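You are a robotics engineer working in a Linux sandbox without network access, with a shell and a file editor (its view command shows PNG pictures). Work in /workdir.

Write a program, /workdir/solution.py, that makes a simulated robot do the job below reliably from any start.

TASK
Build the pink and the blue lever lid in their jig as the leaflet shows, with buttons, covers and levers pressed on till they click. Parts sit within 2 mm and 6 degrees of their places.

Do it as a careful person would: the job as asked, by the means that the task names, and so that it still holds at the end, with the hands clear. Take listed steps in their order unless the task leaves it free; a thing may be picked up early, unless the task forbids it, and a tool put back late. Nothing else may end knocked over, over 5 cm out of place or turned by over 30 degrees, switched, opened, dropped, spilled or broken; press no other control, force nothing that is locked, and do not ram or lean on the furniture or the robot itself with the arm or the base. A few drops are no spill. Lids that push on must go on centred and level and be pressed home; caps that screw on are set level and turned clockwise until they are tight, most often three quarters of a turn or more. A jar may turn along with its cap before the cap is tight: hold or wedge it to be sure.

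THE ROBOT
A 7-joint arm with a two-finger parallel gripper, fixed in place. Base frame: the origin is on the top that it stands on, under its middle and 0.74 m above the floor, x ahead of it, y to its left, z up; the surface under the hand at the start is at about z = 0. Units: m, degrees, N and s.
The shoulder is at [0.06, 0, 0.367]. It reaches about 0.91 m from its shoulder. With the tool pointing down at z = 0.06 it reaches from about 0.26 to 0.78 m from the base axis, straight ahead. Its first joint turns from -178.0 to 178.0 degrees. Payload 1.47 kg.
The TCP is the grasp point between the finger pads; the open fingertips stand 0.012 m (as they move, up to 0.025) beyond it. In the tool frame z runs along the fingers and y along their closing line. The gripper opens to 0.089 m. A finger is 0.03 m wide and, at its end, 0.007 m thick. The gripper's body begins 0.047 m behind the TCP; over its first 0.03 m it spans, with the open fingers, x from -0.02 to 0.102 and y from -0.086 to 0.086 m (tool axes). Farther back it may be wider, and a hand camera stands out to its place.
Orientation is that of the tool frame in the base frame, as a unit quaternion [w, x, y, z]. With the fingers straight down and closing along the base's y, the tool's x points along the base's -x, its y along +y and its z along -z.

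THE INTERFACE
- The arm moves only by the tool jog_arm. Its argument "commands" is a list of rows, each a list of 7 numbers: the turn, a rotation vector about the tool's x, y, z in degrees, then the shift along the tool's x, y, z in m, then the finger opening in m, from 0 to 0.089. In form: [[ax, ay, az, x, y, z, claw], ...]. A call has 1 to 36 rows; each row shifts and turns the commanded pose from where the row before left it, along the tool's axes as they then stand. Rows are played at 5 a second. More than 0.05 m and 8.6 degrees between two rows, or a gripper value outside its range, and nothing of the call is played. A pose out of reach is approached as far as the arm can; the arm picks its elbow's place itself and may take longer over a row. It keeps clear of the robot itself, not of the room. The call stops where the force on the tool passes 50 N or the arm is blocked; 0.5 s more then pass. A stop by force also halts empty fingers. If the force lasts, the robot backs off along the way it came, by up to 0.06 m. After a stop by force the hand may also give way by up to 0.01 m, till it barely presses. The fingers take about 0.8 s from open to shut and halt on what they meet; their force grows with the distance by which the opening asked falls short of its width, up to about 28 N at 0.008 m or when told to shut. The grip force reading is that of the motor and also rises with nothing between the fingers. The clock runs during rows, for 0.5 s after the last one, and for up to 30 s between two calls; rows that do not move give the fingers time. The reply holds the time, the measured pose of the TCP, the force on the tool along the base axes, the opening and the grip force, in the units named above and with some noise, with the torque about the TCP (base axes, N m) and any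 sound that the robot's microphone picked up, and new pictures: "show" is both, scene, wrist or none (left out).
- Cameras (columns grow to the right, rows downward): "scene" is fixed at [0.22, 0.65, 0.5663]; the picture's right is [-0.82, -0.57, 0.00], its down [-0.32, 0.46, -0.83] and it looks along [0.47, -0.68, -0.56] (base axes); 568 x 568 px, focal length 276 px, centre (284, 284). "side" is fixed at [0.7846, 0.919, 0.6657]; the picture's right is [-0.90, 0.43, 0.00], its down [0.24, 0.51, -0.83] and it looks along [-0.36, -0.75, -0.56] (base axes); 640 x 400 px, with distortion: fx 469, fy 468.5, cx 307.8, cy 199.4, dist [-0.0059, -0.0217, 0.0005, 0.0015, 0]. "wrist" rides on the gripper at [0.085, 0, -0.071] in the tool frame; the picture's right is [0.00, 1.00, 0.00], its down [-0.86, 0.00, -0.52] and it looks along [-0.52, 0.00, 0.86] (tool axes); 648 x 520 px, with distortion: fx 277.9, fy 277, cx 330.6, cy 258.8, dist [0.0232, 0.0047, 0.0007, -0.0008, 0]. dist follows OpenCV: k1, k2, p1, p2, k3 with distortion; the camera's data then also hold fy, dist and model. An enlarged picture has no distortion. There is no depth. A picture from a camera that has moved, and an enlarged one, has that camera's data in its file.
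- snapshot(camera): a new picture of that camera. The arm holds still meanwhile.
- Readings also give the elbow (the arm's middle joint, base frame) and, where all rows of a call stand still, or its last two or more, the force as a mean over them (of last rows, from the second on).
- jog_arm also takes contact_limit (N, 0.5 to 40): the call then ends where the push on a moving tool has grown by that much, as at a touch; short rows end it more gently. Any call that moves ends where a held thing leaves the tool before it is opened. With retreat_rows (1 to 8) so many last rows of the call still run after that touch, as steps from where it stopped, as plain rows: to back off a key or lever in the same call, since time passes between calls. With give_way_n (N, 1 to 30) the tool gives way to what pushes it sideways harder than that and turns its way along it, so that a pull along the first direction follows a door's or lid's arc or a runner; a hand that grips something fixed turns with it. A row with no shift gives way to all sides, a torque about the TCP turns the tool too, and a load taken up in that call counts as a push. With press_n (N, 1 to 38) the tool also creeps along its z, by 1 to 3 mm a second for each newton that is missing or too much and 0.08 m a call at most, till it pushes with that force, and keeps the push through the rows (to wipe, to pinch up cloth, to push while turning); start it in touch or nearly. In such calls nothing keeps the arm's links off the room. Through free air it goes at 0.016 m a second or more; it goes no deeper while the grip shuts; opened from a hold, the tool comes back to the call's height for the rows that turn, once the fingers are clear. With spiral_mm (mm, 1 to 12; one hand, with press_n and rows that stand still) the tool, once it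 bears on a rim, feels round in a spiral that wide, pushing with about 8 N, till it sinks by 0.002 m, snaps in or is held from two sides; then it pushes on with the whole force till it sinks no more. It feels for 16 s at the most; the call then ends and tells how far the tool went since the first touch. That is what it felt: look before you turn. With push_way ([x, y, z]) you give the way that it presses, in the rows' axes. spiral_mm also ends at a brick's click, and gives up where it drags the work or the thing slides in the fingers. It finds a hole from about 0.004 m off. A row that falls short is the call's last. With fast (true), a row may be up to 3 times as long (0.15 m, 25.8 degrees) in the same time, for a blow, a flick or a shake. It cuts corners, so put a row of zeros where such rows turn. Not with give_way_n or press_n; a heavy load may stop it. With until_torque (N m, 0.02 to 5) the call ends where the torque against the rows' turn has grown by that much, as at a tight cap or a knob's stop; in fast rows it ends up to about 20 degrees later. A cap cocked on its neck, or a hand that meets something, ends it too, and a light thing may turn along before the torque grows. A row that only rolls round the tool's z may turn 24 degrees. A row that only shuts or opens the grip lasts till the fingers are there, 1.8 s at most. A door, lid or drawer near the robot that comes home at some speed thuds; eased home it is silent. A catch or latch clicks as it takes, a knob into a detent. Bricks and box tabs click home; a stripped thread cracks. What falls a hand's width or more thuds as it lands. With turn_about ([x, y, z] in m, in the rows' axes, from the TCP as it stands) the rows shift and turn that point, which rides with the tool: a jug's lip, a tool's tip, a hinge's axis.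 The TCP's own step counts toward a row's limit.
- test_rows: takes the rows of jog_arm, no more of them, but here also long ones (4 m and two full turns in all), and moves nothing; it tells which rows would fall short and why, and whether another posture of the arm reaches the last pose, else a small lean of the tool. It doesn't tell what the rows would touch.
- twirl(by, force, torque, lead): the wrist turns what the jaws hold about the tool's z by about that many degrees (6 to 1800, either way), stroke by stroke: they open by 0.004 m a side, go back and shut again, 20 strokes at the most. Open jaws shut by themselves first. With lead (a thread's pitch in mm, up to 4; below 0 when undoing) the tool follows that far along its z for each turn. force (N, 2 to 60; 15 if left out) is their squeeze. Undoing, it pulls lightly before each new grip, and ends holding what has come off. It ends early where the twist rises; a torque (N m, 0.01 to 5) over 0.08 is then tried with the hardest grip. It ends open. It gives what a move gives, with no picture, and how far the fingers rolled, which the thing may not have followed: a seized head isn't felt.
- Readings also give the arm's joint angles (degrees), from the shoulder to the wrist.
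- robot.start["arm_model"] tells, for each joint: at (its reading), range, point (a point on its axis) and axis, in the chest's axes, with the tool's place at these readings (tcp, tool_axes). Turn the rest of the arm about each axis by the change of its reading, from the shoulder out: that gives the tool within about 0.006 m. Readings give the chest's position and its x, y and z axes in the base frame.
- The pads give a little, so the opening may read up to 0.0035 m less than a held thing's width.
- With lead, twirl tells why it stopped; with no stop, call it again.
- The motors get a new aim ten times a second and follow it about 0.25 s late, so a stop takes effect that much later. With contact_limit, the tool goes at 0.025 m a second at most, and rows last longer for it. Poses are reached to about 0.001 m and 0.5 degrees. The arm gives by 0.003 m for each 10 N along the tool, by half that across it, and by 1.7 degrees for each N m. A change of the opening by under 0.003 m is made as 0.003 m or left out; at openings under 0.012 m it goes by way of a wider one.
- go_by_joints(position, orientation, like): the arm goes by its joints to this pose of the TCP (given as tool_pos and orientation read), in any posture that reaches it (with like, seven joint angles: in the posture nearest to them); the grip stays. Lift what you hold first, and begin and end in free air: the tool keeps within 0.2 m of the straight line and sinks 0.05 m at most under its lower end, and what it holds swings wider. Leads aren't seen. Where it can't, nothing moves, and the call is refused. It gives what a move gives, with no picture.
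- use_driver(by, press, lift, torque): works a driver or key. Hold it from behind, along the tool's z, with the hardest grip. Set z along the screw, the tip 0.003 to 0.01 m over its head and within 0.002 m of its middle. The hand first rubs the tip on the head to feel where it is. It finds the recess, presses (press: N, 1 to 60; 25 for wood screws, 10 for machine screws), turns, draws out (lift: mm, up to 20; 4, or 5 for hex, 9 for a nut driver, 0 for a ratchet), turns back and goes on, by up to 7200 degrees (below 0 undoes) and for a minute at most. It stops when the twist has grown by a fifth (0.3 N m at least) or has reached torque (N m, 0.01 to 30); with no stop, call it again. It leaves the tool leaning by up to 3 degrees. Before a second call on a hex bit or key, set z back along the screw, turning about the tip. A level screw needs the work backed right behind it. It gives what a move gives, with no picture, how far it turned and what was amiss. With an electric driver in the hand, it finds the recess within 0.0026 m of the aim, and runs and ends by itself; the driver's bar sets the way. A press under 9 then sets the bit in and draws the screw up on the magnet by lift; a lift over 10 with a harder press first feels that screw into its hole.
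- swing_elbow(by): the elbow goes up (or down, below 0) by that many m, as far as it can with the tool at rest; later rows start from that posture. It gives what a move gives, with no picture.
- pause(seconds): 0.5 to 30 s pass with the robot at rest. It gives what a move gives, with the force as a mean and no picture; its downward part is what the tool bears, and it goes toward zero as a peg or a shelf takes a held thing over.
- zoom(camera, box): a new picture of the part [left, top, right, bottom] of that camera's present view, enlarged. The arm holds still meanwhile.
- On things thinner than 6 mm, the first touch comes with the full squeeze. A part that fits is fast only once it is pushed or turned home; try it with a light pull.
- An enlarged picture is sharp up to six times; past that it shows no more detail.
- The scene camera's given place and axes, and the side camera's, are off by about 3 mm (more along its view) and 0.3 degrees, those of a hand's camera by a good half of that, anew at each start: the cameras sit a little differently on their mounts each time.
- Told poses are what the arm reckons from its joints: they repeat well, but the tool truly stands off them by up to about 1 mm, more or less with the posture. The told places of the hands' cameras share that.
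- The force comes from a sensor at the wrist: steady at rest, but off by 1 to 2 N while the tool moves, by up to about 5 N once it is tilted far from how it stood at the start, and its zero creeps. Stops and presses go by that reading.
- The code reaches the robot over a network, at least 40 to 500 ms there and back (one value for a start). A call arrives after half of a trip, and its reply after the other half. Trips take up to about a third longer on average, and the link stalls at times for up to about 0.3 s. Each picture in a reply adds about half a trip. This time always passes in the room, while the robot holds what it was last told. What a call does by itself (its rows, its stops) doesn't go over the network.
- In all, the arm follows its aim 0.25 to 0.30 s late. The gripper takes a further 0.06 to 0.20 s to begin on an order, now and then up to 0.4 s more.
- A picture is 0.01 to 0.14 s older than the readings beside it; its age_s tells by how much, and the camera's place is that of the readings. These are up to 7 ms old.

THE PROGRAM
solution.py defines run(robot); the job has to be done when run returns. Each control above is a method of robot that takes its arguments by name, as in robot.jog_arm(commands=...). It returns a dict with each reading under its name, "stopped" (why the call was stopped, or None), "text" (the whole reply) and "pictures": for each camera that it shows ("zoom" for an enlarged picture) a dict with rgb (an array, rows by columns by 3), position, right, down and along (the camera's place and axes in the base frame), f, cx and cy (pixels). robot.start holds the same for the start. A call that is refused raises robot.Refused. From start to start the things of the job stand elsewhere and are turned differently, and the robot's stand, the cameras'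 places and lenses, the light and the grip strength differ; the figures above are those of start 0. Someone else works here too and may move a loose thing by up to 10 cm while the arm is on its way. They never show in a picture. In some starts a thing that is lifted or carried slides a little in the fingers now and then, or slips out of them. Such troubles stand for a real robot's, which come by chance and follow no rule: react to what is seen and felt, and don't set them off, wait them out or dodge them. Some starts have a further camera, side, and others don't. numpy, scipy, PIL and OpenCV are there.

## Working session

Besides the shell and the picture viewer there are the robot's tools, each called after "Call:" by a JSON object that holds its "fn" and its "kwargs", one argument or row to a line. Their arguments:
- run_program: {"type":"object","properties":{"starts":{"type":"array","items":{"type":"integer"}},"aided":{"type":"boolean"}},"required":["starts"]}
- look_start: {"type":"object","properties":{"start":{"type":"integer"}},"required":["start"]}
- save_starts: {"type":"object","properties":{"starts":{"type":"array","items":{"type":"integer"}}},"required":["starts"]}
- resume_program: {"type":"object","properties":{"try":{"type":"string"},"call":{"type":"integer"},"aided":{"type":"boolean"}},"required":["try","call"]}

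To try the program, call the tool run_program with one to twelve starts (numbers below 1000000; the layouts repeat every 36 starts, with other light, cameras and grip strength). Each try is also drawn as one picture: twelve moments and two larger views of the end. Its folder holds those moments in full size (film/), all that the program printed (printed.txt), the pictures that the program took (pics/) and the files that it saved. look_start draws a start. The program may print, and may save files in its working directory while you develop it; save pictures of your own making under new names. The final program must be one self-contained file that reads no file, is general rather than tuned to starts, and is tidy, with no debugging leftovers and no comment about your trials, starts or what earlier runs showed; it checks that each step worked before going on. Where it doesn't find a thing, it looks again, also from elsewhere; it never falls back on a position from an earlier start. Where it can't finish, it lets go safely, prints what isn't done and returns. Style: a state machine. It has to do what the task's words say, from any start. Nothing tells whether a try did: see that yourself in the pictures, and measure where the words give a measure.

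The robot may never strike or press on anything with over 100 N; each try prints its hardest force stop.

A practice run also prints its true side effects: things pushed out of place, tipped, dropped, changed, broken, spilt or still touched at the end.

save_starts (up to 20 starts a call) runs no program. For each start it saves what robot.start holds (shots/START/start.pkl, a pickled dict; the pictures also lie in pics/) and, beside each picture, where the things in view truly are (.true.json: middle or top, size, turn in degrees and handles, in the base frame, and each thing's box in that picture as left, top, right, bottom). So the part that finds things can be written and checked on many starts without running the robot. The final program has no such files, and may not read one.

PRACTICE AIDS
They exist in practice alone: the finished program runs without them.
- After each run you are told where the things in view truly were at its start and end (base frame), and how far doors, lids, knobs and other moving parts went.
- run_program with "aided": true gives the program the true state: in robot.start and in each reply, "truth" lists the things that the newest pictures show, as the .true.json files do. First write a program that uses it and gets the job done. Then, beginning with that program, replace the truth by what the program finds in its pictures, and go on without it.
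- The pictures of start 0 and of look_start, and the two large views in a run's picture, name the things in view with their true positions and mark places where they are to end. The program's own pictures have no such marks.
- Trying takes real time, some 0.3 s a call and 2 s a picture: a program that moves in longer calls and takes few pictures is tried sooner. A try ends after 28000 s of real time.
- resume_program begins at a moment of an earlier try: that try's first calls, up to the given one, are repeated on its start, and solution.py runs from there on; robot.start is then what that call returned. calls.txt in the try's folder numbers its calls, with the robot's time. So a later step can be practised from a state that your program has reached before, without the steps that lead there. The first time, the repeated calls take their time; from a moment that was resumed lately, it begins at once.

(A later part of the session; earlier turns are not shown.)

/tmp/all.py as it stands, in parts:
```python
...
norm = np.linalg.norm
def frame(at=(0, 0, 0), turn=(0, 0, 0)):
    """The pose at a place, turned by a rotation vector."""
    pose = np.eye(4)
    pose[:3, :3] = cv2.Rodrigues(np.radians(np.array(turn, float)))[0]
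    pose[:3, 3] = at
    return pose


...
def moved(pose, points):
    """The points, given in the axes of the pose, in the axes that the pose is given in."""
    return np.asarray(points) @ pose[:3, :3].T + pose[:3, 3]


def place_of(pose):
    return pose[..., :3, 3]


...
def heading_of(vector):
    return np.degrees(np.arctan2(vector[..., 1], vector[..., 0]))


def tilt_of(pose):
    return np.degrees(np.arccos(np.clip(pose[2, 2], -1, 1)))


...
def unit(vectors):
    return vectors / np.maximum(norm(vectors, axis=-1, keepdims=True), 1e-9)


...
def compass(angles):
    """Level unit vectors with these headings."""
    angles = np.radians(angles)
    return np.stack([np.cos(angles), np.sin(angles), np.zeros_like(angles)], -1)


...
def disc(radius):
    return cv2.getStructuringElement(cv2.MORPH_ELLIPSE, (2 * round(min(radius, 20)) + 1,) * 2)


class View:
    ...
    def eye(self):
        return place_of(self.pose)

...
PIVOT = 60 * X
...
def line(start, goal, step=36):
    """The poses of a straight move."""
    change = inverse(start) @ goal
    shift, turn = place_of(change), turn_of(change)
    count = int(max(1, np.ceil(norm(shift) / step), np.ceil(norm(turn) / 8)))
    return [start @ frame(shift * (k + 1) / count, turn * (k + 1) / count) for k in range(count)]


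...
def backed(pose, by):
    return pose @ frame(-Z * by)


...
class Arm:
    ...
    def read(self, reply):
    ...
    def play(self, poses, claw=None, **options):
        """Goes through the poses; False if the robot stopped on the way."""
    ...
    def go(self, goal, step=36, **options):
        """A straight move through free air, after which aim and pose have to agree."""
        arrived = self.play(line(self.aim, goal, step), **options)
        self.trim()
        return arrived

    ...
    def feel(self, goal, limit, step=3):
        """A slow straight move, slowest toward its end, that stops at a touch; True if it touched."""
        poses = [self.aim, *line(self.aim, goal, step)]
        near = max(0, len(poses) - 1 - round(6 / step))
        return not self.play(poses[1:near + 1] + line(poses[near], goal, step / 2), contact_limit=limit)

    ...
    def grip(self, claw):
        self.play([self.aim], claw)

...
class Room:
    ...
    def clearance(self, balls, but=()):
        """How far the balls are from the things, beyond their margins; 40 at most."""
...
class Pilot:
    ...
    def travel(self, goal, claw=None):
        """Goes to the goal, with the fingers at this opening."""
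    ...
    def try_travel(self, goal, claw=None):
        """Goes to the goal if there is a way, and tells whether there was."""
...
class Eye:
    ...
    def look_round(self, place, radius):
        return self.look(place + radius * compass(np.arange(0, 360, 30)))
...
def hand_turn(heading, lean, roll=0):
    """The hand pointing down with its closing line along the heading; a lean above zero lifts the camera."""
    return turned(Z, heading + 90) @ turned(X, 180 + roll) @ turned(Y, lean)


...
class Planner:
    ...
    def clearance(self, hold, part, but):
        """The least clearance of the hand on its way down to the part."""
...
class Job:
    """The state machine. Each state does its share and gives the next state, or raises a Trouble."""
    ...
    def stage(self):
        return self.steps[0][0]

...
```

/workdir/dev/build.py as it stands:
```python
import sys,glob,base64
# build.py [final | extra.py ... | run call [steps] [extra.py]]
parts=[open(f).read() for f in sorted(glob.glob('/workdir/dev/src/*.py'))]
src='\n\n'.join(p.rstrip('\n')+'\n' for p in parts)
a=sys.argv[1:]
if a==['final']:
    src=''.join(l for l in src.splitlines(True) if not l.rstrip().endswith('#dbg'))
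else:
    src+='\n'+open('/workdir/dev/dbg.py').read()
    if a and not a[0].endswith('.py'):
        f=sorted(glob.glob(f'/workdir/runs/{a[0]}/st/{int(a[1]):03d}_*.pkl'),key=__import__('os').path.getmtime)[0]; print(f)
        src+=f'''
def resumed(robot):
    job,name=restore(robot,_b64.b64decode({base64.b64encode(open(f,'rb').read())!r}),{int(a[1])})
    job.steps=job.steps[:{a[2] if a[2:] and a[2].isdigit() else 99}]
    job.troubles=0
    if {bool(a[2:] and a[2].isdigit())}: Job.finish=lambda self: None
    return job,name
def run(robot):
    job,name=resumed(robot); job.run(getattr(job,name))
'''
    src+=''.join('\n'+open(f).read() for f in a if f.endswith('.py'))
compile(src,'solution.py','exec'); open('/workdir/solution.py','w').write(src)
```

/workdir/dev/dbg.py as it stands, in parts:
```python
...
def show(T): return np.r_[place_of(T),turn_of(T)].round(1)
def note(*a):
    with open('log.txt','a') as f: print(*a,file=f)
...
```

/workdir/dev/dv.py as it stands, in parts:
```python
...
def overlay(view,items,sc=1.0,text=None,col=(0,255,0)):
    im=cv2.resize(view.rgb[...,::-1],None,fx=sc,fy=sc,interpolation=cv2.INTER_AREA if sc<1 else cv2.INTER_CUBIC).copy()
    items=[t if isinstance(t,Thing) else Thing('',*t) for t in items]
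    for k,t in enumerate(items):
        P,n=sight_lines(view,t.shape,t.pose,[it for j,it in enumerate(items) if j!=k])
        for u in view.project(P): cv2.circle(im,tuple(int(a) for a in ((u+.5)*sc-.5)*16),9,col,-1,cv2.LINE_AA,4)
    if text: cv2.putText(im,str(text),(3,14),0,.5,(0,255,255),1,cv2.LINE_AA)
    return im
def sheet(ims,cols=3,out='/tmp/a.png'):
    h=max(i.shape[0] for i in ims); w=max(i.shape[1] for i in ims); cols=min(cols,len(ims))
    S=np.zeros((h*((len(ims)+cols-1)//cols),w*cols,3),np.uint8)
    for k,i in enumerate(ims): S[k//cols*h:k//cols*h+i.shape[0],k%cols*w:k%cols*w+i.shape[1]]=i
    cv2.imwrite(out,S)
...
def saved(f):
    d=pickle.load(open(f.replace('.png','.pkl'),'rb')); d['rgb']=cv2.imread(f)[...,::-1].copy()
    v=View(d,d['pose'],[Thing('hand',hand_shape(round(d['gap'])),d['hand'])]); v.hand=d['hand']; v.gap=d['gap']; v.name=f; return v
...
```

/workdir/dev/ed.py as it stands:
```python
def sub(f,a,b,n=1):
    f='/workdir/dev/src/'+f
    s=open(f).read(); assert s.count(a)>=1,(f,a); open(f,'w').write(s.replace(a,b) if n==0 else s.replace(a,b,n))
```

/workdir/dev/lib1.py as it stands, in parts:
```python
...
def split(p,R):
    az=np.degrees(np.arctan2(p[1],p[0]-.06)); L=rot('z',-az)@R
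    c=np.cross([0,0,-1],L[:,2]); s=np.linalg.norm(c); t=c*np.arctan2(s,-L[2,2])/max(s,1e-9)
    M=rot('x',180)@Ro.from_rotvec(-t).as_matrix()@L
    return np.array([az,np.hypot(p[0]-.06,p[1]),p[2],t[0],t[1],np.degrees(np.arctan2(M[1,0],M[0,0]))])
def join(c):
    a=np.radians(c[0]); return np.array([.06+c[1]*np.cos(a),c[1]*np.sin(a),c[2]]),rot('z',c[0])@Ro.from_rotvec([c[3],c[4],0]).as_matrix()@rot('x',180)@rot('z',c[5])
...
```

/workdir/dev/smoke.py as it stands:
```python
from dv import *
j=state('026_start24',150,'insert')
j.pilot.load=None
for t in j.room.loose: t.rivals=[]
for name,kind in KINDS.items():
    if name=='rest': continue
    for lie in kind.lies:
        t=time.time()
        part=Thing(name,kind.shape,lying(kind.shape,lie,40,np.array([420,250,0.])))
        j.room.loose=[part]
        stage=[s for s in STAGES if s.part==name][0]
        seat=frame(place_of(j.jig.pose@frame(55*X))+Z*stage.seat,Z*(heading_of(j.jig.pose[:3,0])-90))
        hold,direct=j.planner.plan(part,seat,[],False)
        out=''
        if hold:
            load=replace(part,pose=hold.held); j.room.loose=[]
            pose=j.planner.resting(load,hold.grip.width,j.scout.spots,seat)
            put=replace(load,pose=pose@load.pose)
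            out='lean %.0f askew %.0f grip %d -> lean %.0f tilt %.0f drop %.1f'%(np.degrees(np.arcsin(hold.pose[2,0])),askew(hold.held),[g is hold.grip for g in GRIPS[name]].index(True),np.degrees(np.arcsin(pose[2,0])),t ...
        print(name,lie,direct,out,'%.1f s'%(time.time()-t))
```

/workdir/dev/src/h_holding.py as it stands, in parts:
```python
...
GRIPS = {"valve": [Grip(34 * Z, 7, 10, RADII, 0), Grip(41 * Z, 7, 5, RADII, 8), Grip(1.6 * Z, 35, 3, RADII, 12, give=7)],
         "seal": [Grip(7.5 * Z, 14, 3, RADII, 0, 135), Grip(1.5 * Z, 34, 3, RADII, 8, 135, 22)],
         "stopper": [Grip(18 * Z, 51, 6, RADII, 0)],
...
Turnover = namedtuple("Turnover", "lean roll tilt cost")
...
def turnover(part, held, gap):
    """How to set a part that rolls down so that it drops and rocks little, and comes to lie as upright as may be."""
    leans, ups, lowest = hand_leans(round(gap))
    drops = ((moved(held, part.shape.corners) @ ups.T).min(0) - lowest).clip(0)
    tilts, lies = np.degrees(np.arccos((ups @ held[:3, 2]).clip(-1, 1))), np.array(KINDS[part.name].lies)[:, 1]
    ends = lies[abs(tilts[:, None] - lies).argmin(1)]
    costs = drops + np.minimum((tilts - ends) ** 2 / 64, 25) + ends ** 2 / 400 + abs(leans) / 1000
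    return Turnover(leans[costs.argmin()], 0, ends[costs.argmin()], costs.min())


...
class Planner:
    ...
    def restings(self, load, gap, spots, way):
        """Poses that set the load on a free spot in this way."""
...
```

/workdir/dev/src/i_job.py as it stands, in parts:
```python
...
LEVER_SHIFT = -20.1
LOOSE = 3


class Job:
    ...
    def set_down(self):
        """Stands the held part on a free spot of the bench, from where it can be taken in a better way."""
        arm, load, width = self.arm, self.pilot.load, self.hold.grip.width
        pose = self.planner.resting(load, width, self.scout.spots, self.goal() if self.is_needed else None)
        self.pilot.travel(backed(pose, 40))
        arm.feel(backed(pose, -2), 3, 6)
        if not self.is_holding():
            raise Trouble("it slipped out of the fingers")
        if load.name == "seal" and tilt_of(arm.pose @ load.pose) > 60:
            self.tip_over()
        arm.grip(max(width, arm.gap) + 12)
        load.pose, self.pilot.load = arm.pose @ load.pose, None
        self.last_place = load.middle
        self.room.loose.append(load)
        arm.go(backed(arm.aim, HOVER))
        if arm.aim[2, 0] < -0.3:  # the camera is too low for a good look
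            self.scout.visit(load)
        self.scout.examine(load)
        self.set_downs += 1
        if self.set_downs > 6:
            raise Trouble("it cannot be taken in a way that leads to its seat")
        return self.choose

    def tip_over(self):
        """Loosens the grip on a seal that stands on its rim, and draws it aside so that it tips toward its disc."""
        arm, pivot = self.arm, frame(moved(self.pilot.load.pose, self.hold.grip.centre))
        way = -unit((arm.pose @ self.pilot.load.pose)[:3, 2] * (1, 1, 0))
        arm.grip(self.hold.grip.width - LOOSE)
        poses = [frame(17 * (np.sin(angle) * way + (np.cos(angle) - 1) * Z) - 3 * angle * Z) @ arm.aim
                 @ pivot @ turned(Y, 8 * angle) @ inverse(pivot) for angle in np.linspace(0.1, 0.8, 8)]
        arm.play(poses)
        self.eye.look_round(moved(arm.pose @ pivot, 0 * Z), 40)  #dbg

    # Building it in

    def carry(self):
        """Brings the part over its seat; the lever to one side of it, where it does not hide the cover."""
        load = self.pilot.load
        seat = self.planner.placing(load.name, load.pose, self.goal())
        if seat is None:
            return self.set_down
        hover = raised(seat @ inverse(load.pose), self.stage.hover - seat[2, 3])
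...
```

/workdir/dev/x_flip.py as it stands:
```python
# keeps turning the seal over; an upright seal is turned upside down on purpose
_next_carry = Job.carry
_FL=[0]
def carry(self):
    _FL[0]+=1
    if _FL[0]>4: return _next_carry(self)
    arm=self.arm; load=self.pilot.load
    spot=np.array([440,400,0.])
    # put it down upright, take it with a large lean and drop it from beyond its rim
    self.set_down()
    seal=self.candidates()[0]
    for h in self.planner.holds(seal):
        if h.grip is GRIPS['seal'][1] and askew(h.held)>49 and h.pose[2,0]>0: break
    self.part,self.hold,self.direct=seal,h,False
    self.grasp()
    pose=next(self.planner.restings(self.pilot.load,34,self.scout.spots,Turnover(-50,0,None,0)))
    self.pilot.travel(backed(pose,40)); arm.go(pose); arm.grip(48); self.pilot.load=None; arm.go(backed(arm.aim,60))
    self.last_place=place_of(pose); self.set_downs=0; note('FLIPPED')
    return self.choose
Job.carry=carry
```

```bash
cd /workdir/dev; d=$(ls -d /workdir/runs/048*); cut -c1-130 $d/log.txt | tail -32; python3 - <<'EOF'
from dv import *
fs=sorted(glob.glob('/workdir/runs/048*/v*.png'))
sheet([overlay(saved(f),[],0.6,f[-7:-4]+' gap %.1f'%saved(f).gap) for f in fs[:9]])
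EOF
```

```text
   view 32
  way Turnover(lean=np.int64(-28), roll=0, tilt=np.int64(90), cost=np.float64(20.783370023411962))
   t256.5 [  44.1  555.2   74.8  -51.3   23.  -114.2] J [ 63.  70.  -4.  59. -36.  93. 142.] F [-1.5  0.7  0.6] g16.8   
   t257.9 [  42.6  555.1   75.7  -31.2   17.7 -107. ] J [ 58.  56.  -6.  78. -23.  72. 129.] F [-0.8  0.8  0.2] g16.8   
   t259.1 [  41.1  553.7   74.8  -11.5   12.6 -100. ] J [ 50.  47.  -7.  91.  -7.  56. 108.] F [0.1 0.9 0.1] g16.8   
   t260.4 [ 39.6 553.3  75.6   8.    7.6 -92.4] J [40. 43. -3. 98. 13. 48. 81.] F [ 0.5  0.9 -0.3] g16.8   
   t261.8 [ 38.1 552.5  74.8  28.    2.4 -85.5] J [ 26.  44.   4. 100.  33.  49.  51.] F [ 0.7  1.3 -1.4] g16.8   
   t262.6 [ 38.  553.6  65.9  27.9   2.4 -85.4] J [26. 45.  4. 99. 34. 48. 51.] F [ 0.9  1.7 -0.5] g16.8   
   t263.7 [ 38.  552.5  64.7  27.9   2.4 -85.4] J [ 26.  45.   4. 100.  34.  48.  51.] F [ 0.9  1.6 -0.9] g16.8   
   view 33
   t266.4 [ 40.  551.2  30.2  27.9   1.4 -87.4] J [27. 49.  5. 99. 35. 44. 50.] F [ 1.   1.5 -0.8] g16.8  stopped in row 9: the fo
   t267.5 [ 40.  551.3  30.2  27.9   1.4 -87.4] J [27. 49.  5. 99. 35. 44. 50.] F [ 0.8  1.6 -0.8] g16.8   
   view 34
HELD [-12.3   0.   20.8 -53.5 -37.3  99.8] [ 468.4  369.4   17.6   21.6 -107.9  -84.9]
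   t268.8 [ 40.  551.2  30.4  27.9   1.4 -87.3] J [27. 49.  5. 99. 35. 44. 50.] F [ 0.8  1.4 -0.4] g21.6   
   t269.9 [ 40.  551.2  30.4  27.9   1.4 -87.3] J [27. 49.  5. 99. 35. 44. 50.] F [ 1.   1.3 -0.2] g21.6   
   view 35
   t271.4 [ 40.  551.2  30.4  27.9   1.4 -87.3] J [27. 49.  5. 99. 35. 44. 50.] F [ 1.1  1.6 -1. ] g24.0   
   t272.4 [ 40.  551.2  30.4  27.9   1.4 -87.3] J [27. 49.  5. 99. 35. 44. 50.] F [ 1.   1.6 -1.2] g24.0   
   view 36
   t273.9 [ 40.  551.2  30.3  27.9   1.4 -87.3] J [27. 49.  5. 99. 35. 44. 50.] F [ 1.   1.6 -1.2] g26.7   
   t275.0 [ 40.  551.2  30.4  27.9   1.4 -87.3] J [27. 49.  5. 99. 35. 44. 50.] F [ 1.   1.6 -1.2] g26.7   
   view 37
   t276.5 [ 40.  551.2  30.3  27.9   1.4 -87.3] J [27. 49.  5. 99. 35. 44. 50.] F [ 1.   1.6 -1.2] g30.0   
   t277.5 [ 40.  551.3  30.3  27.9   1.4 -87.4] J [27. 49.  5. 99. 35. 44. 50.] F [ 1.   1.7 -1.2] g30.0   
   view 38
   t279.0 [ 40.  551.3  30.3  27.9   1.4 -87.4] J [27. 49.  5. 99. 35. 44. 50.] F [ 1.   1.6 -1.2] g32.7   
   t280.1 [ 40.  551.2  30.3  27.9   1.4 -87.3] J [27. 49.  5. 99. 35. 44. 50.] F [ 1.1  1.6 -1.2] g32.7   
   view 39
   t281.0 [ 40.  551.3  30.3  27.9   1.4 -87.4] J [27. 49.  5. 99. 35. 44. 50.] F [ 1.   1.7 -1.2] g36.0   
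   t282.1 [ 40.  551.3  30.3  27.9   1.4 -87.4] J [27. 49.  5. 99. 35. 44. 50.] F [ 1.   1.7 -1.2] g36.0   
   view 40
```

View /tmp/a.png

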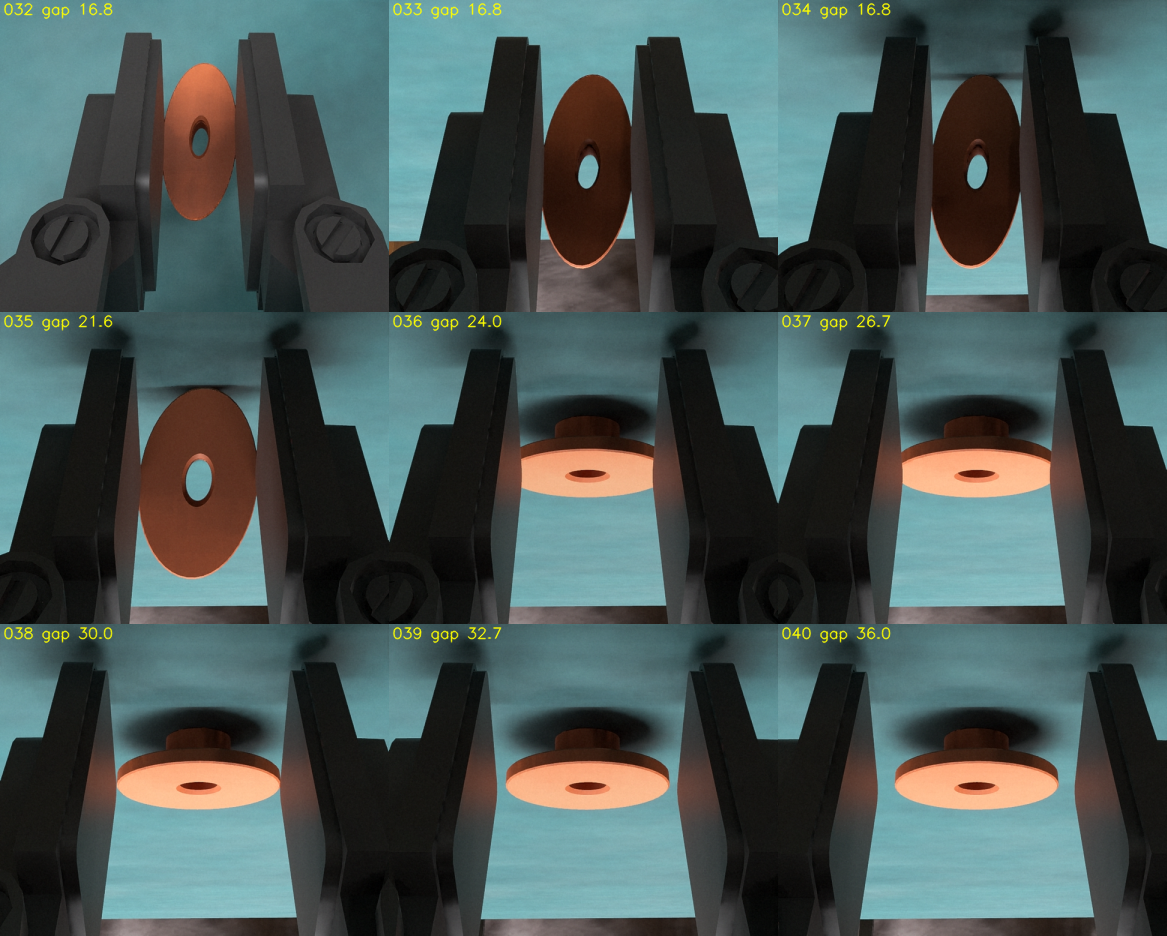

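```bash
cd /workdir/dev; sed -i 's/Grip(1.5 \* Z, 34, 3, RADII, 8, 135, 22)/Grip(1.5 * Z, 34, 8, RADII, 8, 135, 22)/' src/h_holding.py
cat > x_seal.py <<'EOF'
def set_down(self):
    arm, load, width = self.arm, self.pilot.load, self.hold.grip.width
    def shot(): self.eye.look_round(moved(arm.pose @ load.pose, 3*Z), 35)
    shot()
    pose = next(self.planner.restings(load, width, self.scout.spots, Turnover(-36,0,90,0)))
    self.pilot.travel(backed(pose, 40))
    arm.feel(backed(pose, -2), 3, 6); shot()
    note('HELD', show(load.pose), show(arm.pose@load.pose), tilt_of(arm.pose@load.pose))
    for g in (20,23,26,29,32,35,40):
        arm.grip(g); shot()
Job.set_down=set_down
EOF
python3 build.py 043_start68 152 1 x_seal.py
```

```text
/workdir/runs/043_start68/st/152_approach.pkl
```

Call:
{"fn": "resume_program", "kwargs": {
  "try": "043_start68",
  "call": 152
}}

```text
start 68: the program ran to its end; ended at 286 s after 45 calls; force stops 0; side effects: none; picture: runs/049_start68/film.png
truly, at the start (base frame, m): lid valve middle [0.54, 0.195, 0.023], turned -44.0 degrees; valve seal middle [0.516, 0.348, 0.006], turned -11.0 degrees; lid stopper middle [0.625, 0.507, 0.012], turned -84.0 degrees; valve spring middle [0.584, 0.247, 0.008], turned 135.0 degrees; lid valve middle [0.348, -0.151, 0.023], turned 121.0 degrees; valve seal middle [0.154, -0.084, 0.006], turned -54.0 degrees; lid stopper middle [0.271, -0.036, 0.012], turned -123.0 degrees; valve spring middle [0.377, -0.002, 0.008], turned -48.0 degrees; valve button middle [0.591, 0.305, 0.006], turned 18.0 degrees; lid cover middle [0.463, 0.13, 0.014], turned -152.0 degrees; lid lever middle [0.737, 0.404, 0.005], turned 121.0 degrees; valve button middle [0.423, 0.009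, 0.006], turned 67.0 degrees; lid cover middle [0.207, 0.109, 0.014], turned -176.0 degrees; lid lever middle [0.382, 0.139, 0.005], turned -144.0 degrees; leaflet middle [0.595, -0.002, 0.133], turned -133.0 degrees
truly, at the end (base frame, m):
```

```bash
cd /workdir/dev; d=$(ls -d /workdir/runs/049*); grep -E 'plan|HELD|grasped' $d/log.txt| cut -c1-150; python3 - <<'EOF'
from dv import *
fs=sorted(glob.glob('/workdir/runs/049*/v*.png'))
sheet([overlay(saved(f),[],0.6,f[-7:-4]+' gap %.1f'%saved(f).gap) for f in fs[-9:]])
EOF
```

```text
plan seal [479.9 330.3  11.   -0.  180.    0. ] [  39.1  537.    28.1  -52.9   18.3 -109.1] open 48 cost 60.8 False
grasped 16.5 [-0.2 -0.3 -0.9 -0.1 -0.1  0.1]
HELD [ -9.    0.   17.7 -53.  -37.1  99.8] [ 468.3  370.6   20.    20.2 -100.   -90.2] 88.10539671928555
```

View /tmp/a.png

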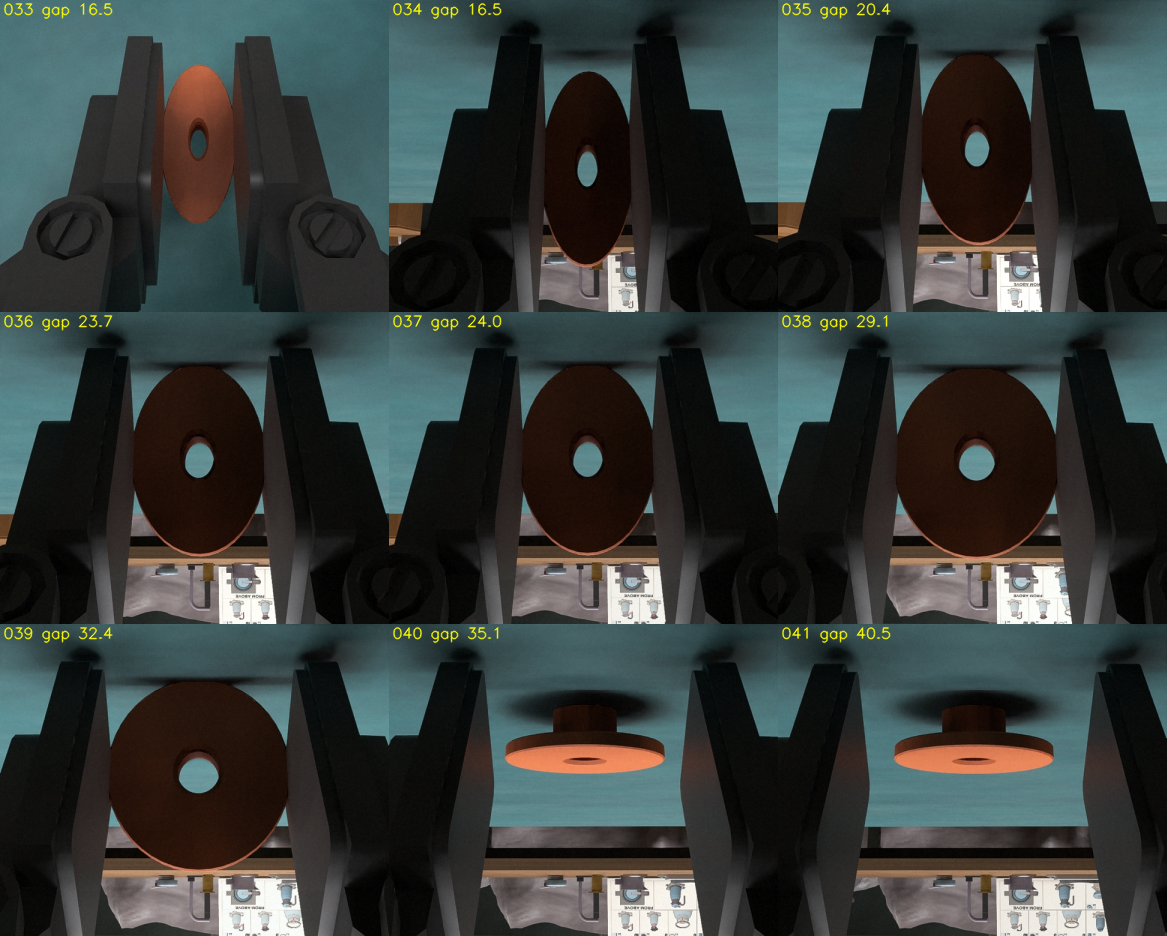

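```bash
cd /workdir/dev; cat > /tmp/e.py <<'EOF'
from ed import sub
import re
s=open('src/i_job.py').read()
a=s.index('    def tip_over(self):'); b=s.index('    # Building it in')
s=s[:a]+'''    def tip_over(self):
        """Loosens the grip on a seal that stands on its rim, and draws it aside so that it tips toward its disc."""
        arm = self.arm
        way = -unit((arm.pose @ self.pilot.load.pose)[:3, 2] * (1, 1, 0))
        arm.grip(22)
        arm.go(frame(12 * way + Z) @ arm.aim, 6)
        self.eye.look_round(moved(arm.pose @ self.pilot.load.pose, 0 * Z), 40)  #dbg

'''+s[b:]
s=s.replace('LOOSE = 3\n','')
open('src/i_job.py','w').write(s)
EOF
PYTHONPATH=. python3 /tmp/e.py; python3 smoke.py | grep -B1 'seal (0, ' | cut -c1-200; python3 build.py 043_start68 152 1 x_flip.py
```

```text
  way Turnover(lean=np.int64(0), roll=0, tilt=np.int64(0), cost=np.float64(0.0))
seal (0, 0, 0) True lean 0 askew 0 grip 0 -> lean 0 tilt 0 drop 0.0 0.4 s
  way Turnover(lean=np.int64(55), roll=0, tilt=np.int64(0), cost=np.float64(15.324235414237965))
seal (0, 90, 0) False lean -14 askew 76 grip 1 -> lean 55 tilt 21 drop 8.4 0.4 s
  way Turnover(lean=np.int64(-23), roll=0, tilt=np.int64(90), cost=np.float64(22.317274154118863))
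seal (0, 180, 0) False lean 56 askew 124 grip 1 -> lean -23 tilt 101 drop 0.2 2.0 s
/workdir/runs/043_start68/st/152_approach.pkl
```

Call:
{"fn": "resume_program", "kwargs": {
  "try": "043_start68",
  "call": 152
}}

```text
start 68: the program ran to its end; ended at 753 s after 349 calls; force stops 0; side effects: none; picture: runs/050_start68/film.png
truly, at the start (base frame, m): lid valve middle [0.54, 0.195, 0.023], turned -44.0 degrees; valve seal middle [0.516, 0.348, 0.006], turned -11.0 degrees; lid stopper middle [0.625, 0.507, 0.012], turned -84.0 degrees; valve spring middle [0.584, 0.247, 0.008], turned 135.0 degrees; lid valve middle [0.348, -0.151, 0.023], turned 121.0 degrees; valve seal middle [0.154, -0.084, 0.006], turned -54.0 degrees; lid stopper middle [0.271, -0.036, 0.012], turned -123.0 degrees; valve spring middle [0.377, -0.002, 0.008], turned -48.0 degrees; valve button middle [0.591, 0.305, 0.006], turned 18.0 degrees; lid cover middle [0.463, 0.13, 0.014], turned -152.0 degrees; lid lever middle [0.737, 0.404, 0.005], turned 121.0 degrees; valve button middle [0.423, 0.009, 0.006], turned 67.0 degrees; lid cover middle [0.207, 0.109, 0.014], turned -176.0 degrees; lid lever middle [0.382, 0.139, 0.005], turned -144.0 degrees; leaflet middle [0.595, -0.002, 0.133], turned -133.0 degrees
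truly, at the end (base frame, m): lid valve middle [0.41, 0.247, 0.035], turned -29.0 degrees; valve seal middle [0.412, 0.419, 0.006], turned -170.0 degrees; lid stopper middle [0.625, 0.507, 0.012], turned -84.0 degrees; valve spring middle [0.584, 0.247, 0.008], turned 135.0 degrees; lid valve middle [0.332, 0.17, 0.035], turned 178.0 degrees; valve seal middle [0.41, 0.247, 0.022], turned -111.0 degrees; lid stopper middle [0.271, -0.036, 0.012], turned -123.0 degrees; valve button middle [0.591, 0.305, 0.006], turned 18.0 degrees; lid cover middle [0.463, 0.13, 0.014], turned -152.0 degrees; lid lever middle [0.737, 0.404, 0.005], turned 121.0 degrees; valve button middle [0.423, 0.009, 0.006], turned 67.0 degrees; lid cover middle [0.207, 0.109, 0.014], turned -176.0 degrees; lid lever middle [0.382, 0.139, 0.005], turned -144.0 degrees; leaflet middle [0.595, -0.002, 0.133], turned -133.0 degrees
seal of the blue lid: it cannot be taken in a way that leads to its seat
seal of the blue lid: a move ended early (stopped in row 2: the held thing left the tool; the commanded pose is now the measured one)
seal of the blue lid: it cannot be taken in a way that leads to its seat
seal of the blue lid: it cannot be taken in a way that leads to its seat
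seal of the blue lid: it cannot be taken in a way that leads to its seat
seal of the blue lid: it cannot be taken in a way that leads to its seat
seal of the blue lid: it cannot be taken in a way that leads to its seat
Not done: seal of the blue lid
```

```bash
cd /workdir/dev; d=$(ls -d /workdir/runs/050*); grep -E 'seen.*seal|FLIPPED|TROUBLE|way' $d/log.txt | sed -e 's/  */ /g' -e 's/np\.[a-z0-9]*//g' | cut -c1-60 | head -60;  python3 - <<'EOF'
from dv import *
d=glob.glob('/workdir/runs/050*')[0]
L=open(d+'/log.txt').read().splitlines()
vs=[int(l.split()[1]) for i,l in enumerate(L[:-1]) if l.startswith('   view') and L[i+1].startswith('   t')]
sheet([overlay(saved(f'{d}/v{n:03d}.png'),[],0.5,n) for n in vs[:6]])
EOF
```

```text
 seen seal orange [479.7 330.2 11. 0. 180. 0. ] (881, 0.95, 
 way Turnover(lean=(-24), roll=0, tilt=(90), cost=(22.069355
 seen seal orange [453.6 383. 11. 0. 180. 0. ] (1081, 0.94, 
 seen seal orange [453.4 383.5 11. 0. 180. 0. ] (883, 0.96, 
 way Turnover(lean=(-24), roll=0, tilt=(90), cost=(21.946779
 seen seal orange [442. 436.5 11. 0. 180. 0. ] (1023, 0.93, 
 seen seal orange [442.8 436.5 11. 0. 180. 0. ] (874, 0.95, 
 way Turnover(lean=(-23), roll=0, tilt=(90), cost=(22.411949
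 seen seal orange [486.3 394.2 11. 0. 180. 0. ] (1025, 0.94,
 seen seal orange [486.3 394.7 11. 0. 180. 0. ] (880, 0.96, 
 way Turnover(lean=(-23), roll=0, tilt=(90), cost=(22.731517
 seen seal orange [441. 438.5 11. 0. 180. 0. ] (1024, 0.93, 
 seen seal orange [441.4 438.7 11. 0. 180. 0. ] (875, 0.95, 
 way Turnover(lean=(-23), roll=0, tilt=(90), cost=(22.641406
 seen seal orange [484.9 395.6 11. 0. 180. 0. ] (1022, 0.94,
 seen seal orange [484.8 396.1 11. 0. 180. 0. ] (880, 0.95, 
 way Turnover(lean=(-23), roll=0, tilt=(90), cost=(22.690422
 seen seal orange [439.6 438.1 11. 0. 180. 0. ] (1024, 0.93,
 seen seal orange [440.2 437.9 11. 0. 180. 0. ] (876, 0.95, 
 way Turnover(lean=(-24), roll=0, tilt=(90), cost=(21.934783
 seen seal orange [486. 394.5 11. 0. 180. 0. ] (1027, 0.94, 
TROUBLE it cannot be taken in a way that leads to its seat 
 seen seal orange [485.7 395.5 11. 0. 180. 0. ] (879, 0.96, 
TROUBLE a move ended early (stopped in row 2: the held thing
 seen stopper pink [626.5 506.1 0. 0. 0. 0. ] (2041, 0.74, 1
 seen seal orange [464.8 431.7 11. 0. 180. 0. ] (879, 0.95, 
 way Turnover(lean=(-24), roll=0, tilt=(90), cost=(21.862614
 seen seal orange [415.3 458.8 11. 0. 180. 0. ] (1078, 0.94,
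TROUBLE it cannot be taken in a way that leads to its seat 
 seen seal orange [415.7 458.7 11. 0. 180. 0. ] (876, 0.95, 
 way Turnover(lean=(-23), roll=0, tilt=(90), cost=(22.996302
 seen seal orange [461.7 415.6 11. 0. 180. 0. ] (1011, 0.94,
TROUBLE it cannot be taken in a way that leads to its seat 
 seen seal orange [462. 415.9 11. 0. 180. 0. ] (878, 0.95, 1
 way Turnover(lean=(-23), roll=0, tilt=(90), cost=(22.864739
 seen seal orange [507.9 373.9 11. 0. 180. 0. ] (1056, 0.94,
TROUBLE it cannot be taken in a way that leads to its seat 
 seen seal orange [508. 374.6 11. 0. 180. 0. ] (879, 0.96, 1
 way Turnover(lean=(-23), roll=0, tilt=(90), cost=(22.808985
 seen seal orange [464.2 416.5 11. 0. 180. 0. ] (1008, 0.95,
TROUBLE it cannot be taken in a way that leads to its seat 
 seen seal orange [464.1 416.4 11. 0. 180. 0. ] (879, 0.95, 
 way Turnover(lean=(-23), roll=0, tilt=(90), cost=(22.484534
 seen seal orange [412.5 418.5 11. 0. 180. 0. ] (1032, 0.94,
TROUBLE it cannot be taken in a way that leads to its seat 
```

View /tmp/a.png

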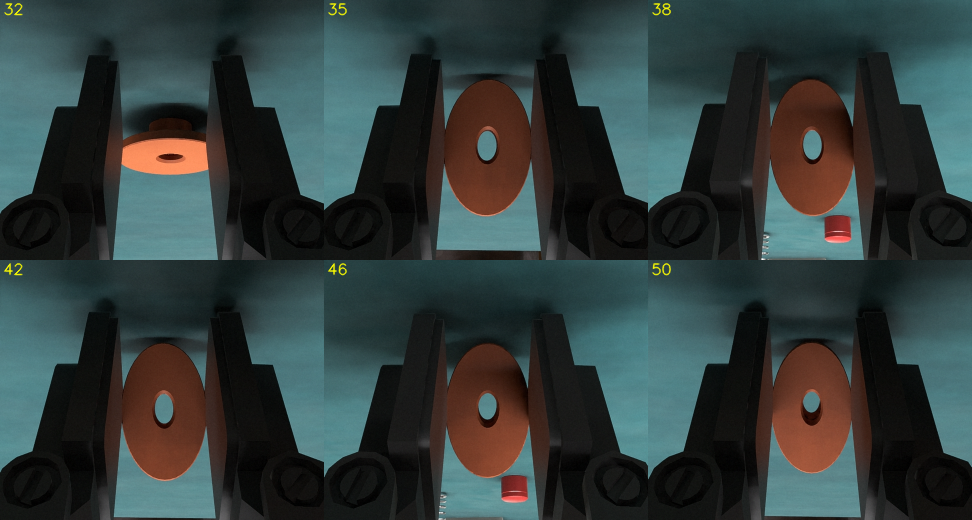

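```bash
cd /workdir/dev; cat > /tmp/e.py <<'EOF'
from ed import sub
s=open('src/i_job.py').read()
a=s.index('    def tip_over(self):'); b=s.index('    # Building it in')
s=s[:a]+s[b:]
s=s.replace('''        if load.name == "seal" and tilt_of(arm.pose @ load.pose) > 60:
            self.tip_over()
''','')
open('src/i_job.py','w').write(s)
sub('h_holding.py','''    return Turnover(leans[costs.argmin()], 0, ends[costs.argmin()], costs.min())''','''    if part.name == "seal":  # stood on its rim, it tips toward its hub
        costs += 3 * (tilts - 76).clip(0)
    return Turnover(leans[costs.argmin()], 0, ends[costs.argmin()], costs.min())''')
EOF
PYTHONPATH=. python3 /tmp/e.py; python3 smoke.py | grep -B1 'seal (0, ' | cut -c1-200; python3 build.py 043_start68 152 1 x_flip.py
```

```text
  way Turnover(lean=np.int64(0), roll=0, tilt=np.int64(0), cost=np.float64(0.0))
seal (0, 0, 0) True lean 0 askew 0 grip 0 -> lean 0 tilt 0 drop 0.0 0.4 s
  way Turnover(lean=np.int64(55), roll=0, tilt=np.int64(0), cost=np.float64(15.324235414237965))
seal (0, 90, 0) False lean -14 askew 76 grip 1 -> lean 55 tilt 21 drop 8.4 0.4 s
  way Turnover(lean=np.int64(-48), roll=0, tilt=np.int64(90), cost=np.float64(49.95550378798205))
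seal (0, 180, 0) False lean 56 askew 124 grip 1 -> lean -48 tilt 76 drop 26.6 1.3 s
/workdir/runs/043_start68/st/152_approach.pkl
```

Call:
{"fn": "resume_program", "kwargs": {
  "try": "043_start68",
  "call": 152
}}

```text
start 68: the program ran to its end; ended at 586 s after 198 calls; force stops 0; side effects: none; picture: runs/051_start68/film.png
truly, at the start (base frame, m): lid valve middle [0.54, 0.195, 0.023], turned -44.0 degrees; valve seal middle [0.516, 0.348, 0.006], turned -11.0 degrees; lid stopper middle [0.625, 0.507, 0.012], turned -84.0 degrees; valve spring middle [0.584, 0.247, 0.008], turned 135.0 degrees; lid valve middle [0.348, -0.151, 0.023], turned 121.0 degrees; valve seal middle [0.154, -0.084, 0.006], turned -54.0 degrees; lid stopper middle [0.271, -0.036, 0.012], turned -123.0 degrees; valve spring middle [0.377, -0.002, 0.008], turned -48.0 degrees; valve button middle [0.591, 0.305, 0.006], turned 18.0 degrees; lid cover middle [0.463, 0.13, 0.014], turned -152.0 degrees; lid lever middle [0.737, 0.404, 0.005], turned 121.0 degrees; valve button middle [0.423, 0.009, 0.006], turned 67.0 degrees; lid cover middle [0.207, 0.109, 0.014], turned -176.0 degrees; lid lever middle [0.382, 0.139, 0.005], turned -144.0 degrees; leaflet middle [0.595, -0.002, 0.133], turned -133.0 degrees
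truly, at the end (base frame, m): lid valve middle [0.41, 0.247, 0.035], turned -29.0 degrees; valve seal middle [0.332, 0.171, 0.022], turned -99.0 degrees; lid stopper middle [0.625, 0.507, 0.012], turned -84.0 degrees; valve spring middle [0.584, 0.247, 0.008], turned 135.0 degrees; lid valve middle [0.332, 0.171, 0.035], turned 180.0 degrees; valve seal middle [0.41, 0.247, 0.022], turned -111.0 degrees; lid stopper middle [0.271, -0.036, 0.012], turned -123.0 degrees; valve button middle [0.591, 0.305, 0.006], turned 18.0 degrees; lid cover middle [0.463, 0.13, 0.014], turned -152.0 degrees; lid lever middle [0.737, 0.404, 0.005], turned 121.0 degrees; valve button middle [0.423, 0.009, 0.006], turned 67.0 degrees; lid cover middle [0.207, 0.109, 0.014], turned -176.0 degrees; lid lever middle [0.382, 0.139, 0.005], turned -144.0 degrees; leaflet middle [0.595, -0.002, 0.133], turned -133.0 degrees
```

```bash
cd /workdir/dev; d=$(ls -d /workdir/runs/051*); grep -E 'grasped|^plan seal|FLIPPED|TROUBLE|way' $d/log.txt | sed -e 's/  */ /g' -e 's/np\.[a-z0-9]*//g' | awk '/^plan/{p=$0;next} /^grasped/{print substr(p,1,90);next} {print substr($0,1,70)}' | head -60
```

```text
plan seal [479.6 330.3 11. 0. 180. 0. ] [ 39.1 536.8 28.1 -52.9 18.3 -109.1] open 48 cost 
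 way Turnover(lean=(-48), roll=0, tilt=(90), cost=(50.609063433355445)
plan seal [483.5 356. 0. 0. 0. 0. ] [ 40.1 553.3 29.4 -0. 0. -0.1] open 28 cost 0.0 True
 way Turnover(lean=(0), roll=0, tilt=(0), cost=(0.0))
plan seal [483.5 356. 0. 0. 0. 0. ] [ 40.1 553.3 29.4 -0. 0. -0.1] open 28 cost 0.0 True
FLIPPED
plan seal [432.1 405.2 0. 0. 0. 0. ] [ 47.4 550.1 29.4 -0. 0. -77.4] open 28 cost 0.0 True
 way Turnover(lean=(0), roll=0, tilt=(0), cost=(0.0))
plan seal [432.1 405.2 0. 0. 0. 0. ] [ 47.4 550.1 29.4 -0. 0. -77.4] open 28 cost 0.0 True
FLIPPED
plan seal [356.2 469.2 0. 0. 0. 0. ] [ 57.7 554.9 29.4 -0. 0. -77.7] open 28 cost 0.0 True
 way Turnover(lean=(0), roll=0, tilt=(0), cost=(0.00020500100935839772
plan seal [356.2 469.2 0. 0. 0. 0. ] [ 57.7 554.9 29.4 -0. 0. -77.7] open 28 cost 0.0 True
FLIPPED
plan seal [290.6 526.8 0. 0. 0. 0. ] [ 66.4 575. 29.4 -0. 0. -76.4] open 28 cost 0.0 True
 way Turnover(lean=(0), roll=0, tilt=(0), cost=(0.0008208964135815503)
plan seal [290.6 526.8 0. 0. 0. 0. ] [ 66.4 575. 29.4 -0. 0. -76.4] open 28 cost 0.0 True
FLIPPED
plan seal [221.4 552.4 0. 0. 0. 0. ] [ 73.7 575.5 29.4 -0. 0. -83.7] open 28 cost 0.0 True
```

```bash
cd /workdir/dev; cat > x_flip.py <<'EOF'
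_next_carry = Job.carry
_FL=[0]; _R=np.random.default_rng(3)
def carry(self):
    _FL[0]+=1
    if _FL[0]>16: return _next_carry(self)
    arm=self.arm; load=self.pilot.load
    spot=np.array([380,450,_R.uniform(70,120)])
    pose=frame(spot)@hand_turn(50+_R.choice([0,180]),-50,0)
    self.pilot.travel(pose)
    arm.play(line(arm.aim,frame(-40*arm.aim[:3,0]*(1,1,0))@arm.aim,_R.uniform(8,14)),40)
    self.pilot.load=None; self.last_place=place_of(pose); self.set_downs=self.troubles=0; note('FLIPPED')
    return self.choose
Job.carry=carry
EOF
python3 build.py 043_start68 152 1 x_flip.py
```

```text
/workdir/runs/043_start68/st/152_approach.pkl
```

Call:
{"fn": "resume_program", "kwargs": {
  "try": "043_start68",
  "call": 152
}}

```text
start 68: the program ran to its end; ended at 1104 s after 572 calls; force stops 0; side effects: none; picture: runs/052_start68/film.png
truly, at the start (base frame, m): lid valve middle [0.54, 0.195, 0.023], turned -44.0 degrees; valve seal middle [0.516, 0.348, 0.006], turned -11.0 degrees; lid stopper middle [0.625, 0.507, 0.012], turned -84.0 degrees; valve spring middle [0.584, 0.247, 0.008], turned 135.0 degrees; lid valve middle [0.348, -0.151, 0.023], turned 121.0 degrees; valve seal middle [0.154, -0.084, 0.006], turned -54.0 degrees; lid stopper middle [0.271, -0.036, 0.012], turned -123.0 degrees; valve spring middle [0.377, -0.002, 0.008], turned -48.0 degrees; valve button middle [0.591, 0.305, 0.006], turned 18.0 degrees; lid cover middle [0.463, 0.13, 0.014], turned -152.0 degrees; lid lever middle [0.737, 0.404, 0.005], turned 121.0 degrees; valve button middle [0.423, 0.009, 0.006], turned 67.0 degrees; lid cover middle [0.207, 0.109, 0.014], turned -176.0 degrees; lid lever middle [0.382, 0.139, 0.005], turned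 -144.0 degrees; leaflet middle [0.595, -0.002, 0.133], turned -133.0 degrees
truly, at the end (base frame, m): lid valve middle [0.41, 0.247, 0.035], turned -29.0 degrees; valve seal middle [0.332, 0.17, 0.022], turned -20.0 degrees; lid stopper middle [0.625, 0.507, 0.012], turned -84.0 degrees; valve spring middle [0.584, 0.247, 0.008], turned 135.0 degrees; lid valve middle [0.332, 0.17, 0.035], turned 178.0 degrees; valve seal middle [0.41, 0.247, 0.022], turned -111.0 degrees; lid stopper middle [0.271, -0.036, 0.012], turned -123.0 degrees; valve button middle [0.591, 0.305, 0.006], turned 18.0 degrees; lid cover middle [0.463, 0.13, 0.014], turned -152.0 degrees; lid lever middle [0.737, 0.404, 0.005], turned 121.0 degrees; valve button middle [0.423, 0.009, 0.006], turned 67.0 degrees; lid cover middle [0.207, 0.109, 0.014], turned -176.0 degrees; lid lever middle [0.382, 0.139, 0.005], turned -144.0 degrees; leaflet middle [0.595, -0.002, 0.133], turned -133.0 degrees
seal of the blue lid: a move ended early (stopped in row 1: the held thing left the tool; the commanded pose is now the measured one)
seal of the blue lid: a move ended early (the held thing left the tool; the commanded pose is now the measured one)
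```

```bash
cd /workdir/dev; d=$(ls -d /workdir/runs/052*); grep -E 'grasped|^plan seal|FLIPPED|TROUBLE' $d/log.txt | sed -e 's/  */ /g' -e 's/np\.[a-z0-9]*//g' | awk '/^plan/{p=$0;next} /^grasped/{print substr(p,6,44);next} {print substr($0,1,70)}' | tr '\n' ' ' | sed 's/FLIPPED/\n/g'
```

```text
seal [479.6 330.2 11. 0. 180. 0. ] [ 39.1 53 seal [479.7 355.5 0. 0. 0. 0. ] [ 40.3 550.  
 seal [371. 446.8 11. 0. 180. 0. ] [ 54.2 543 seal [443.3 407.5 11. 0. 180. 0. ] [ 46.9 55 seal [340.7 403.5 0. 0. 0. 0. ] [ 55.2 491.5 
 seal [386. 451.2 11. 0. 180. 0. ] [ 53.2 556 TROUBLE a move ended early (stopped in row 1: the held thing left the  seal [398.2 399.7 -0. 0. 0. 0. ] [ 49.8 523. 
 seal [331.6 500.2 11. -0. 180. 0. ] [ 62.4 5 seal [317.4 537.8 0. 0. 0. 0. ] [ 64.4 596.2 
 seal [403.9 433.5 0. 0. 0. 0. ] [ 51.6 553.3 
 seal [368.8 459.6 0. 0. 0. 0. ] [ 56.1 553.7 
 seal [343.7 473.5 11. 0. 180. 0. ] [ 60. 551 seal [313.4 485.8 0. 0. 0. 0. ] [ 62.5 547.9 
 seal [342.2 458.1 11. 0. 180. -0. ] [ 59.3 5 seal [313.7 482.8 0. 0. 0. 0. ] [ 62.3 545.4 
 seal [393.1 460.7 11. 0. 180. 0. ] [ 53.3 56 seal [440.5 405. 11. 0. 180. 0. ] [ 46.9 547 seal [342.9 404.2 0. 0. 0. 0. ] [ 55. 493.4  
 seal [385.6 445.4 11. 0. 180. 0. ] [ 52.9 55 seal [411.7 377.5 11. 0. 180. 0. ] [ 47.1 50 seal [320.8 382.4 0. 0. 0. 0. ] [ 55.7 462.9 
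 seal [361.6 455.4 0. 0. 0. 0. ] [ 56.5 546.2 
 seal [395.8 427.2 0. 0. 0. 0. ] [ 51.8 543.4 
 seal [382.1 453.7 11. 0. 180. 0. ] [ 53.7 55 seal [446.4 412.2 11. 0. 180. 0. ] [ 47. 556 seal [438.6 399.5 0. 0. 0. 0. ] [ 46.5 550.3 TROUBLE a move ended early (the held thing left the tool; the commande seal [412.6 408.8 0. 0. 0. 0. ] [ 49.2 539.9 
 seal [399.2 424. 0. 0. 0. 0. ] [ 51.3 543. 2 
 seal [346.5 471.6 11. 0. 180. 0. ] [ 59.6 55 seal [311.9 485.3 0. 0. 0. 0. ] [ 62.6 546.8 
 seal [327.5 466.3 11. 0. 180. -0. ] [ 61.1 5 seal [306.3 488.1 0. 0. 0. 0. ] [ 63.2 546.7 
```

```bash
cd /workdir/dev; rm -rf src_052; cp -r src src_052; cat > x_toss.py <<'EOF'
_next_carry = Job.carry
_FL={}; _R=np.random.default_rng()
def carry(self):
    key=(self.stage.part,self.colour); _FL[key]=_FL.get(key,0)+1
    if _FL[key]>2 or self.attempts: return _next_carry(self)
    arm=self.arm; spots=self.scout.spots
    spots=spots[(abs(norm(spots-PIVOT,axis=1)-480)<130)&(norm(spots-self.jig.middle,axis=1)<330)]
    for spot in _R.permutation(spots):
        if self.room.clearance(np.array([[*(spot+10*Z),95]]),[self.room.table])<=0: continue
        pose=frame(spot+Z*_R.uniform(75,130))@hand_turn(heading_of(spot-PIVOT)-90+_R.uniform(-90,90),_R.uniform(-40,50),_R.uniform(-30,30))
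        if self.pilot.try_travel(pose): break
    else: return _next_carry(self)
    arm.play(line(arm.aim,frame(50*compass(_R.uniform(0,360)))@arm.aim,_R.uniform(8,17)),min(89,self.hold.grip.width+25))
    self.pilot.load=None; self.last_place=place_of(pose); self.set_downs=self.troubles=0; note('FLIPPED',*key,place_of(pose))
    return self.choose
Job.carry=carry
EOF
python3 smoke.py | wc -l; python3 build.py x_toss.py
cat > toss.py <<'EOF'
import sys,glob,re
from dv import *
for d in sorted(glob.glob(f'/workdir/runs/{sys.argv[1]}*')):
    print(d); line=''
    for l in open(d+'/log.txt'):
        w=l.replace('[',' ').replace(']',' ').split()
        if l.startswith('FLIPPED'): print(line); line='  '+' '.join(w[1:3])+':'; on=True
        elif l.startswith('plan'): p=w
        elif l.startswith('grasped') and line: line+=' %s(%.0f)'%(p[1][:3],tilt_of(frame(turn=np.array(p[5:8],float))))
        elif l.startswith('TROUBLE'): line+=' !'+' '.join(w[1:])[:30]+'!'
        elif l.startswith('STATE next_step'): print(line) if line else 0; line=''
    print(line)
EOF
```

```text
40
```

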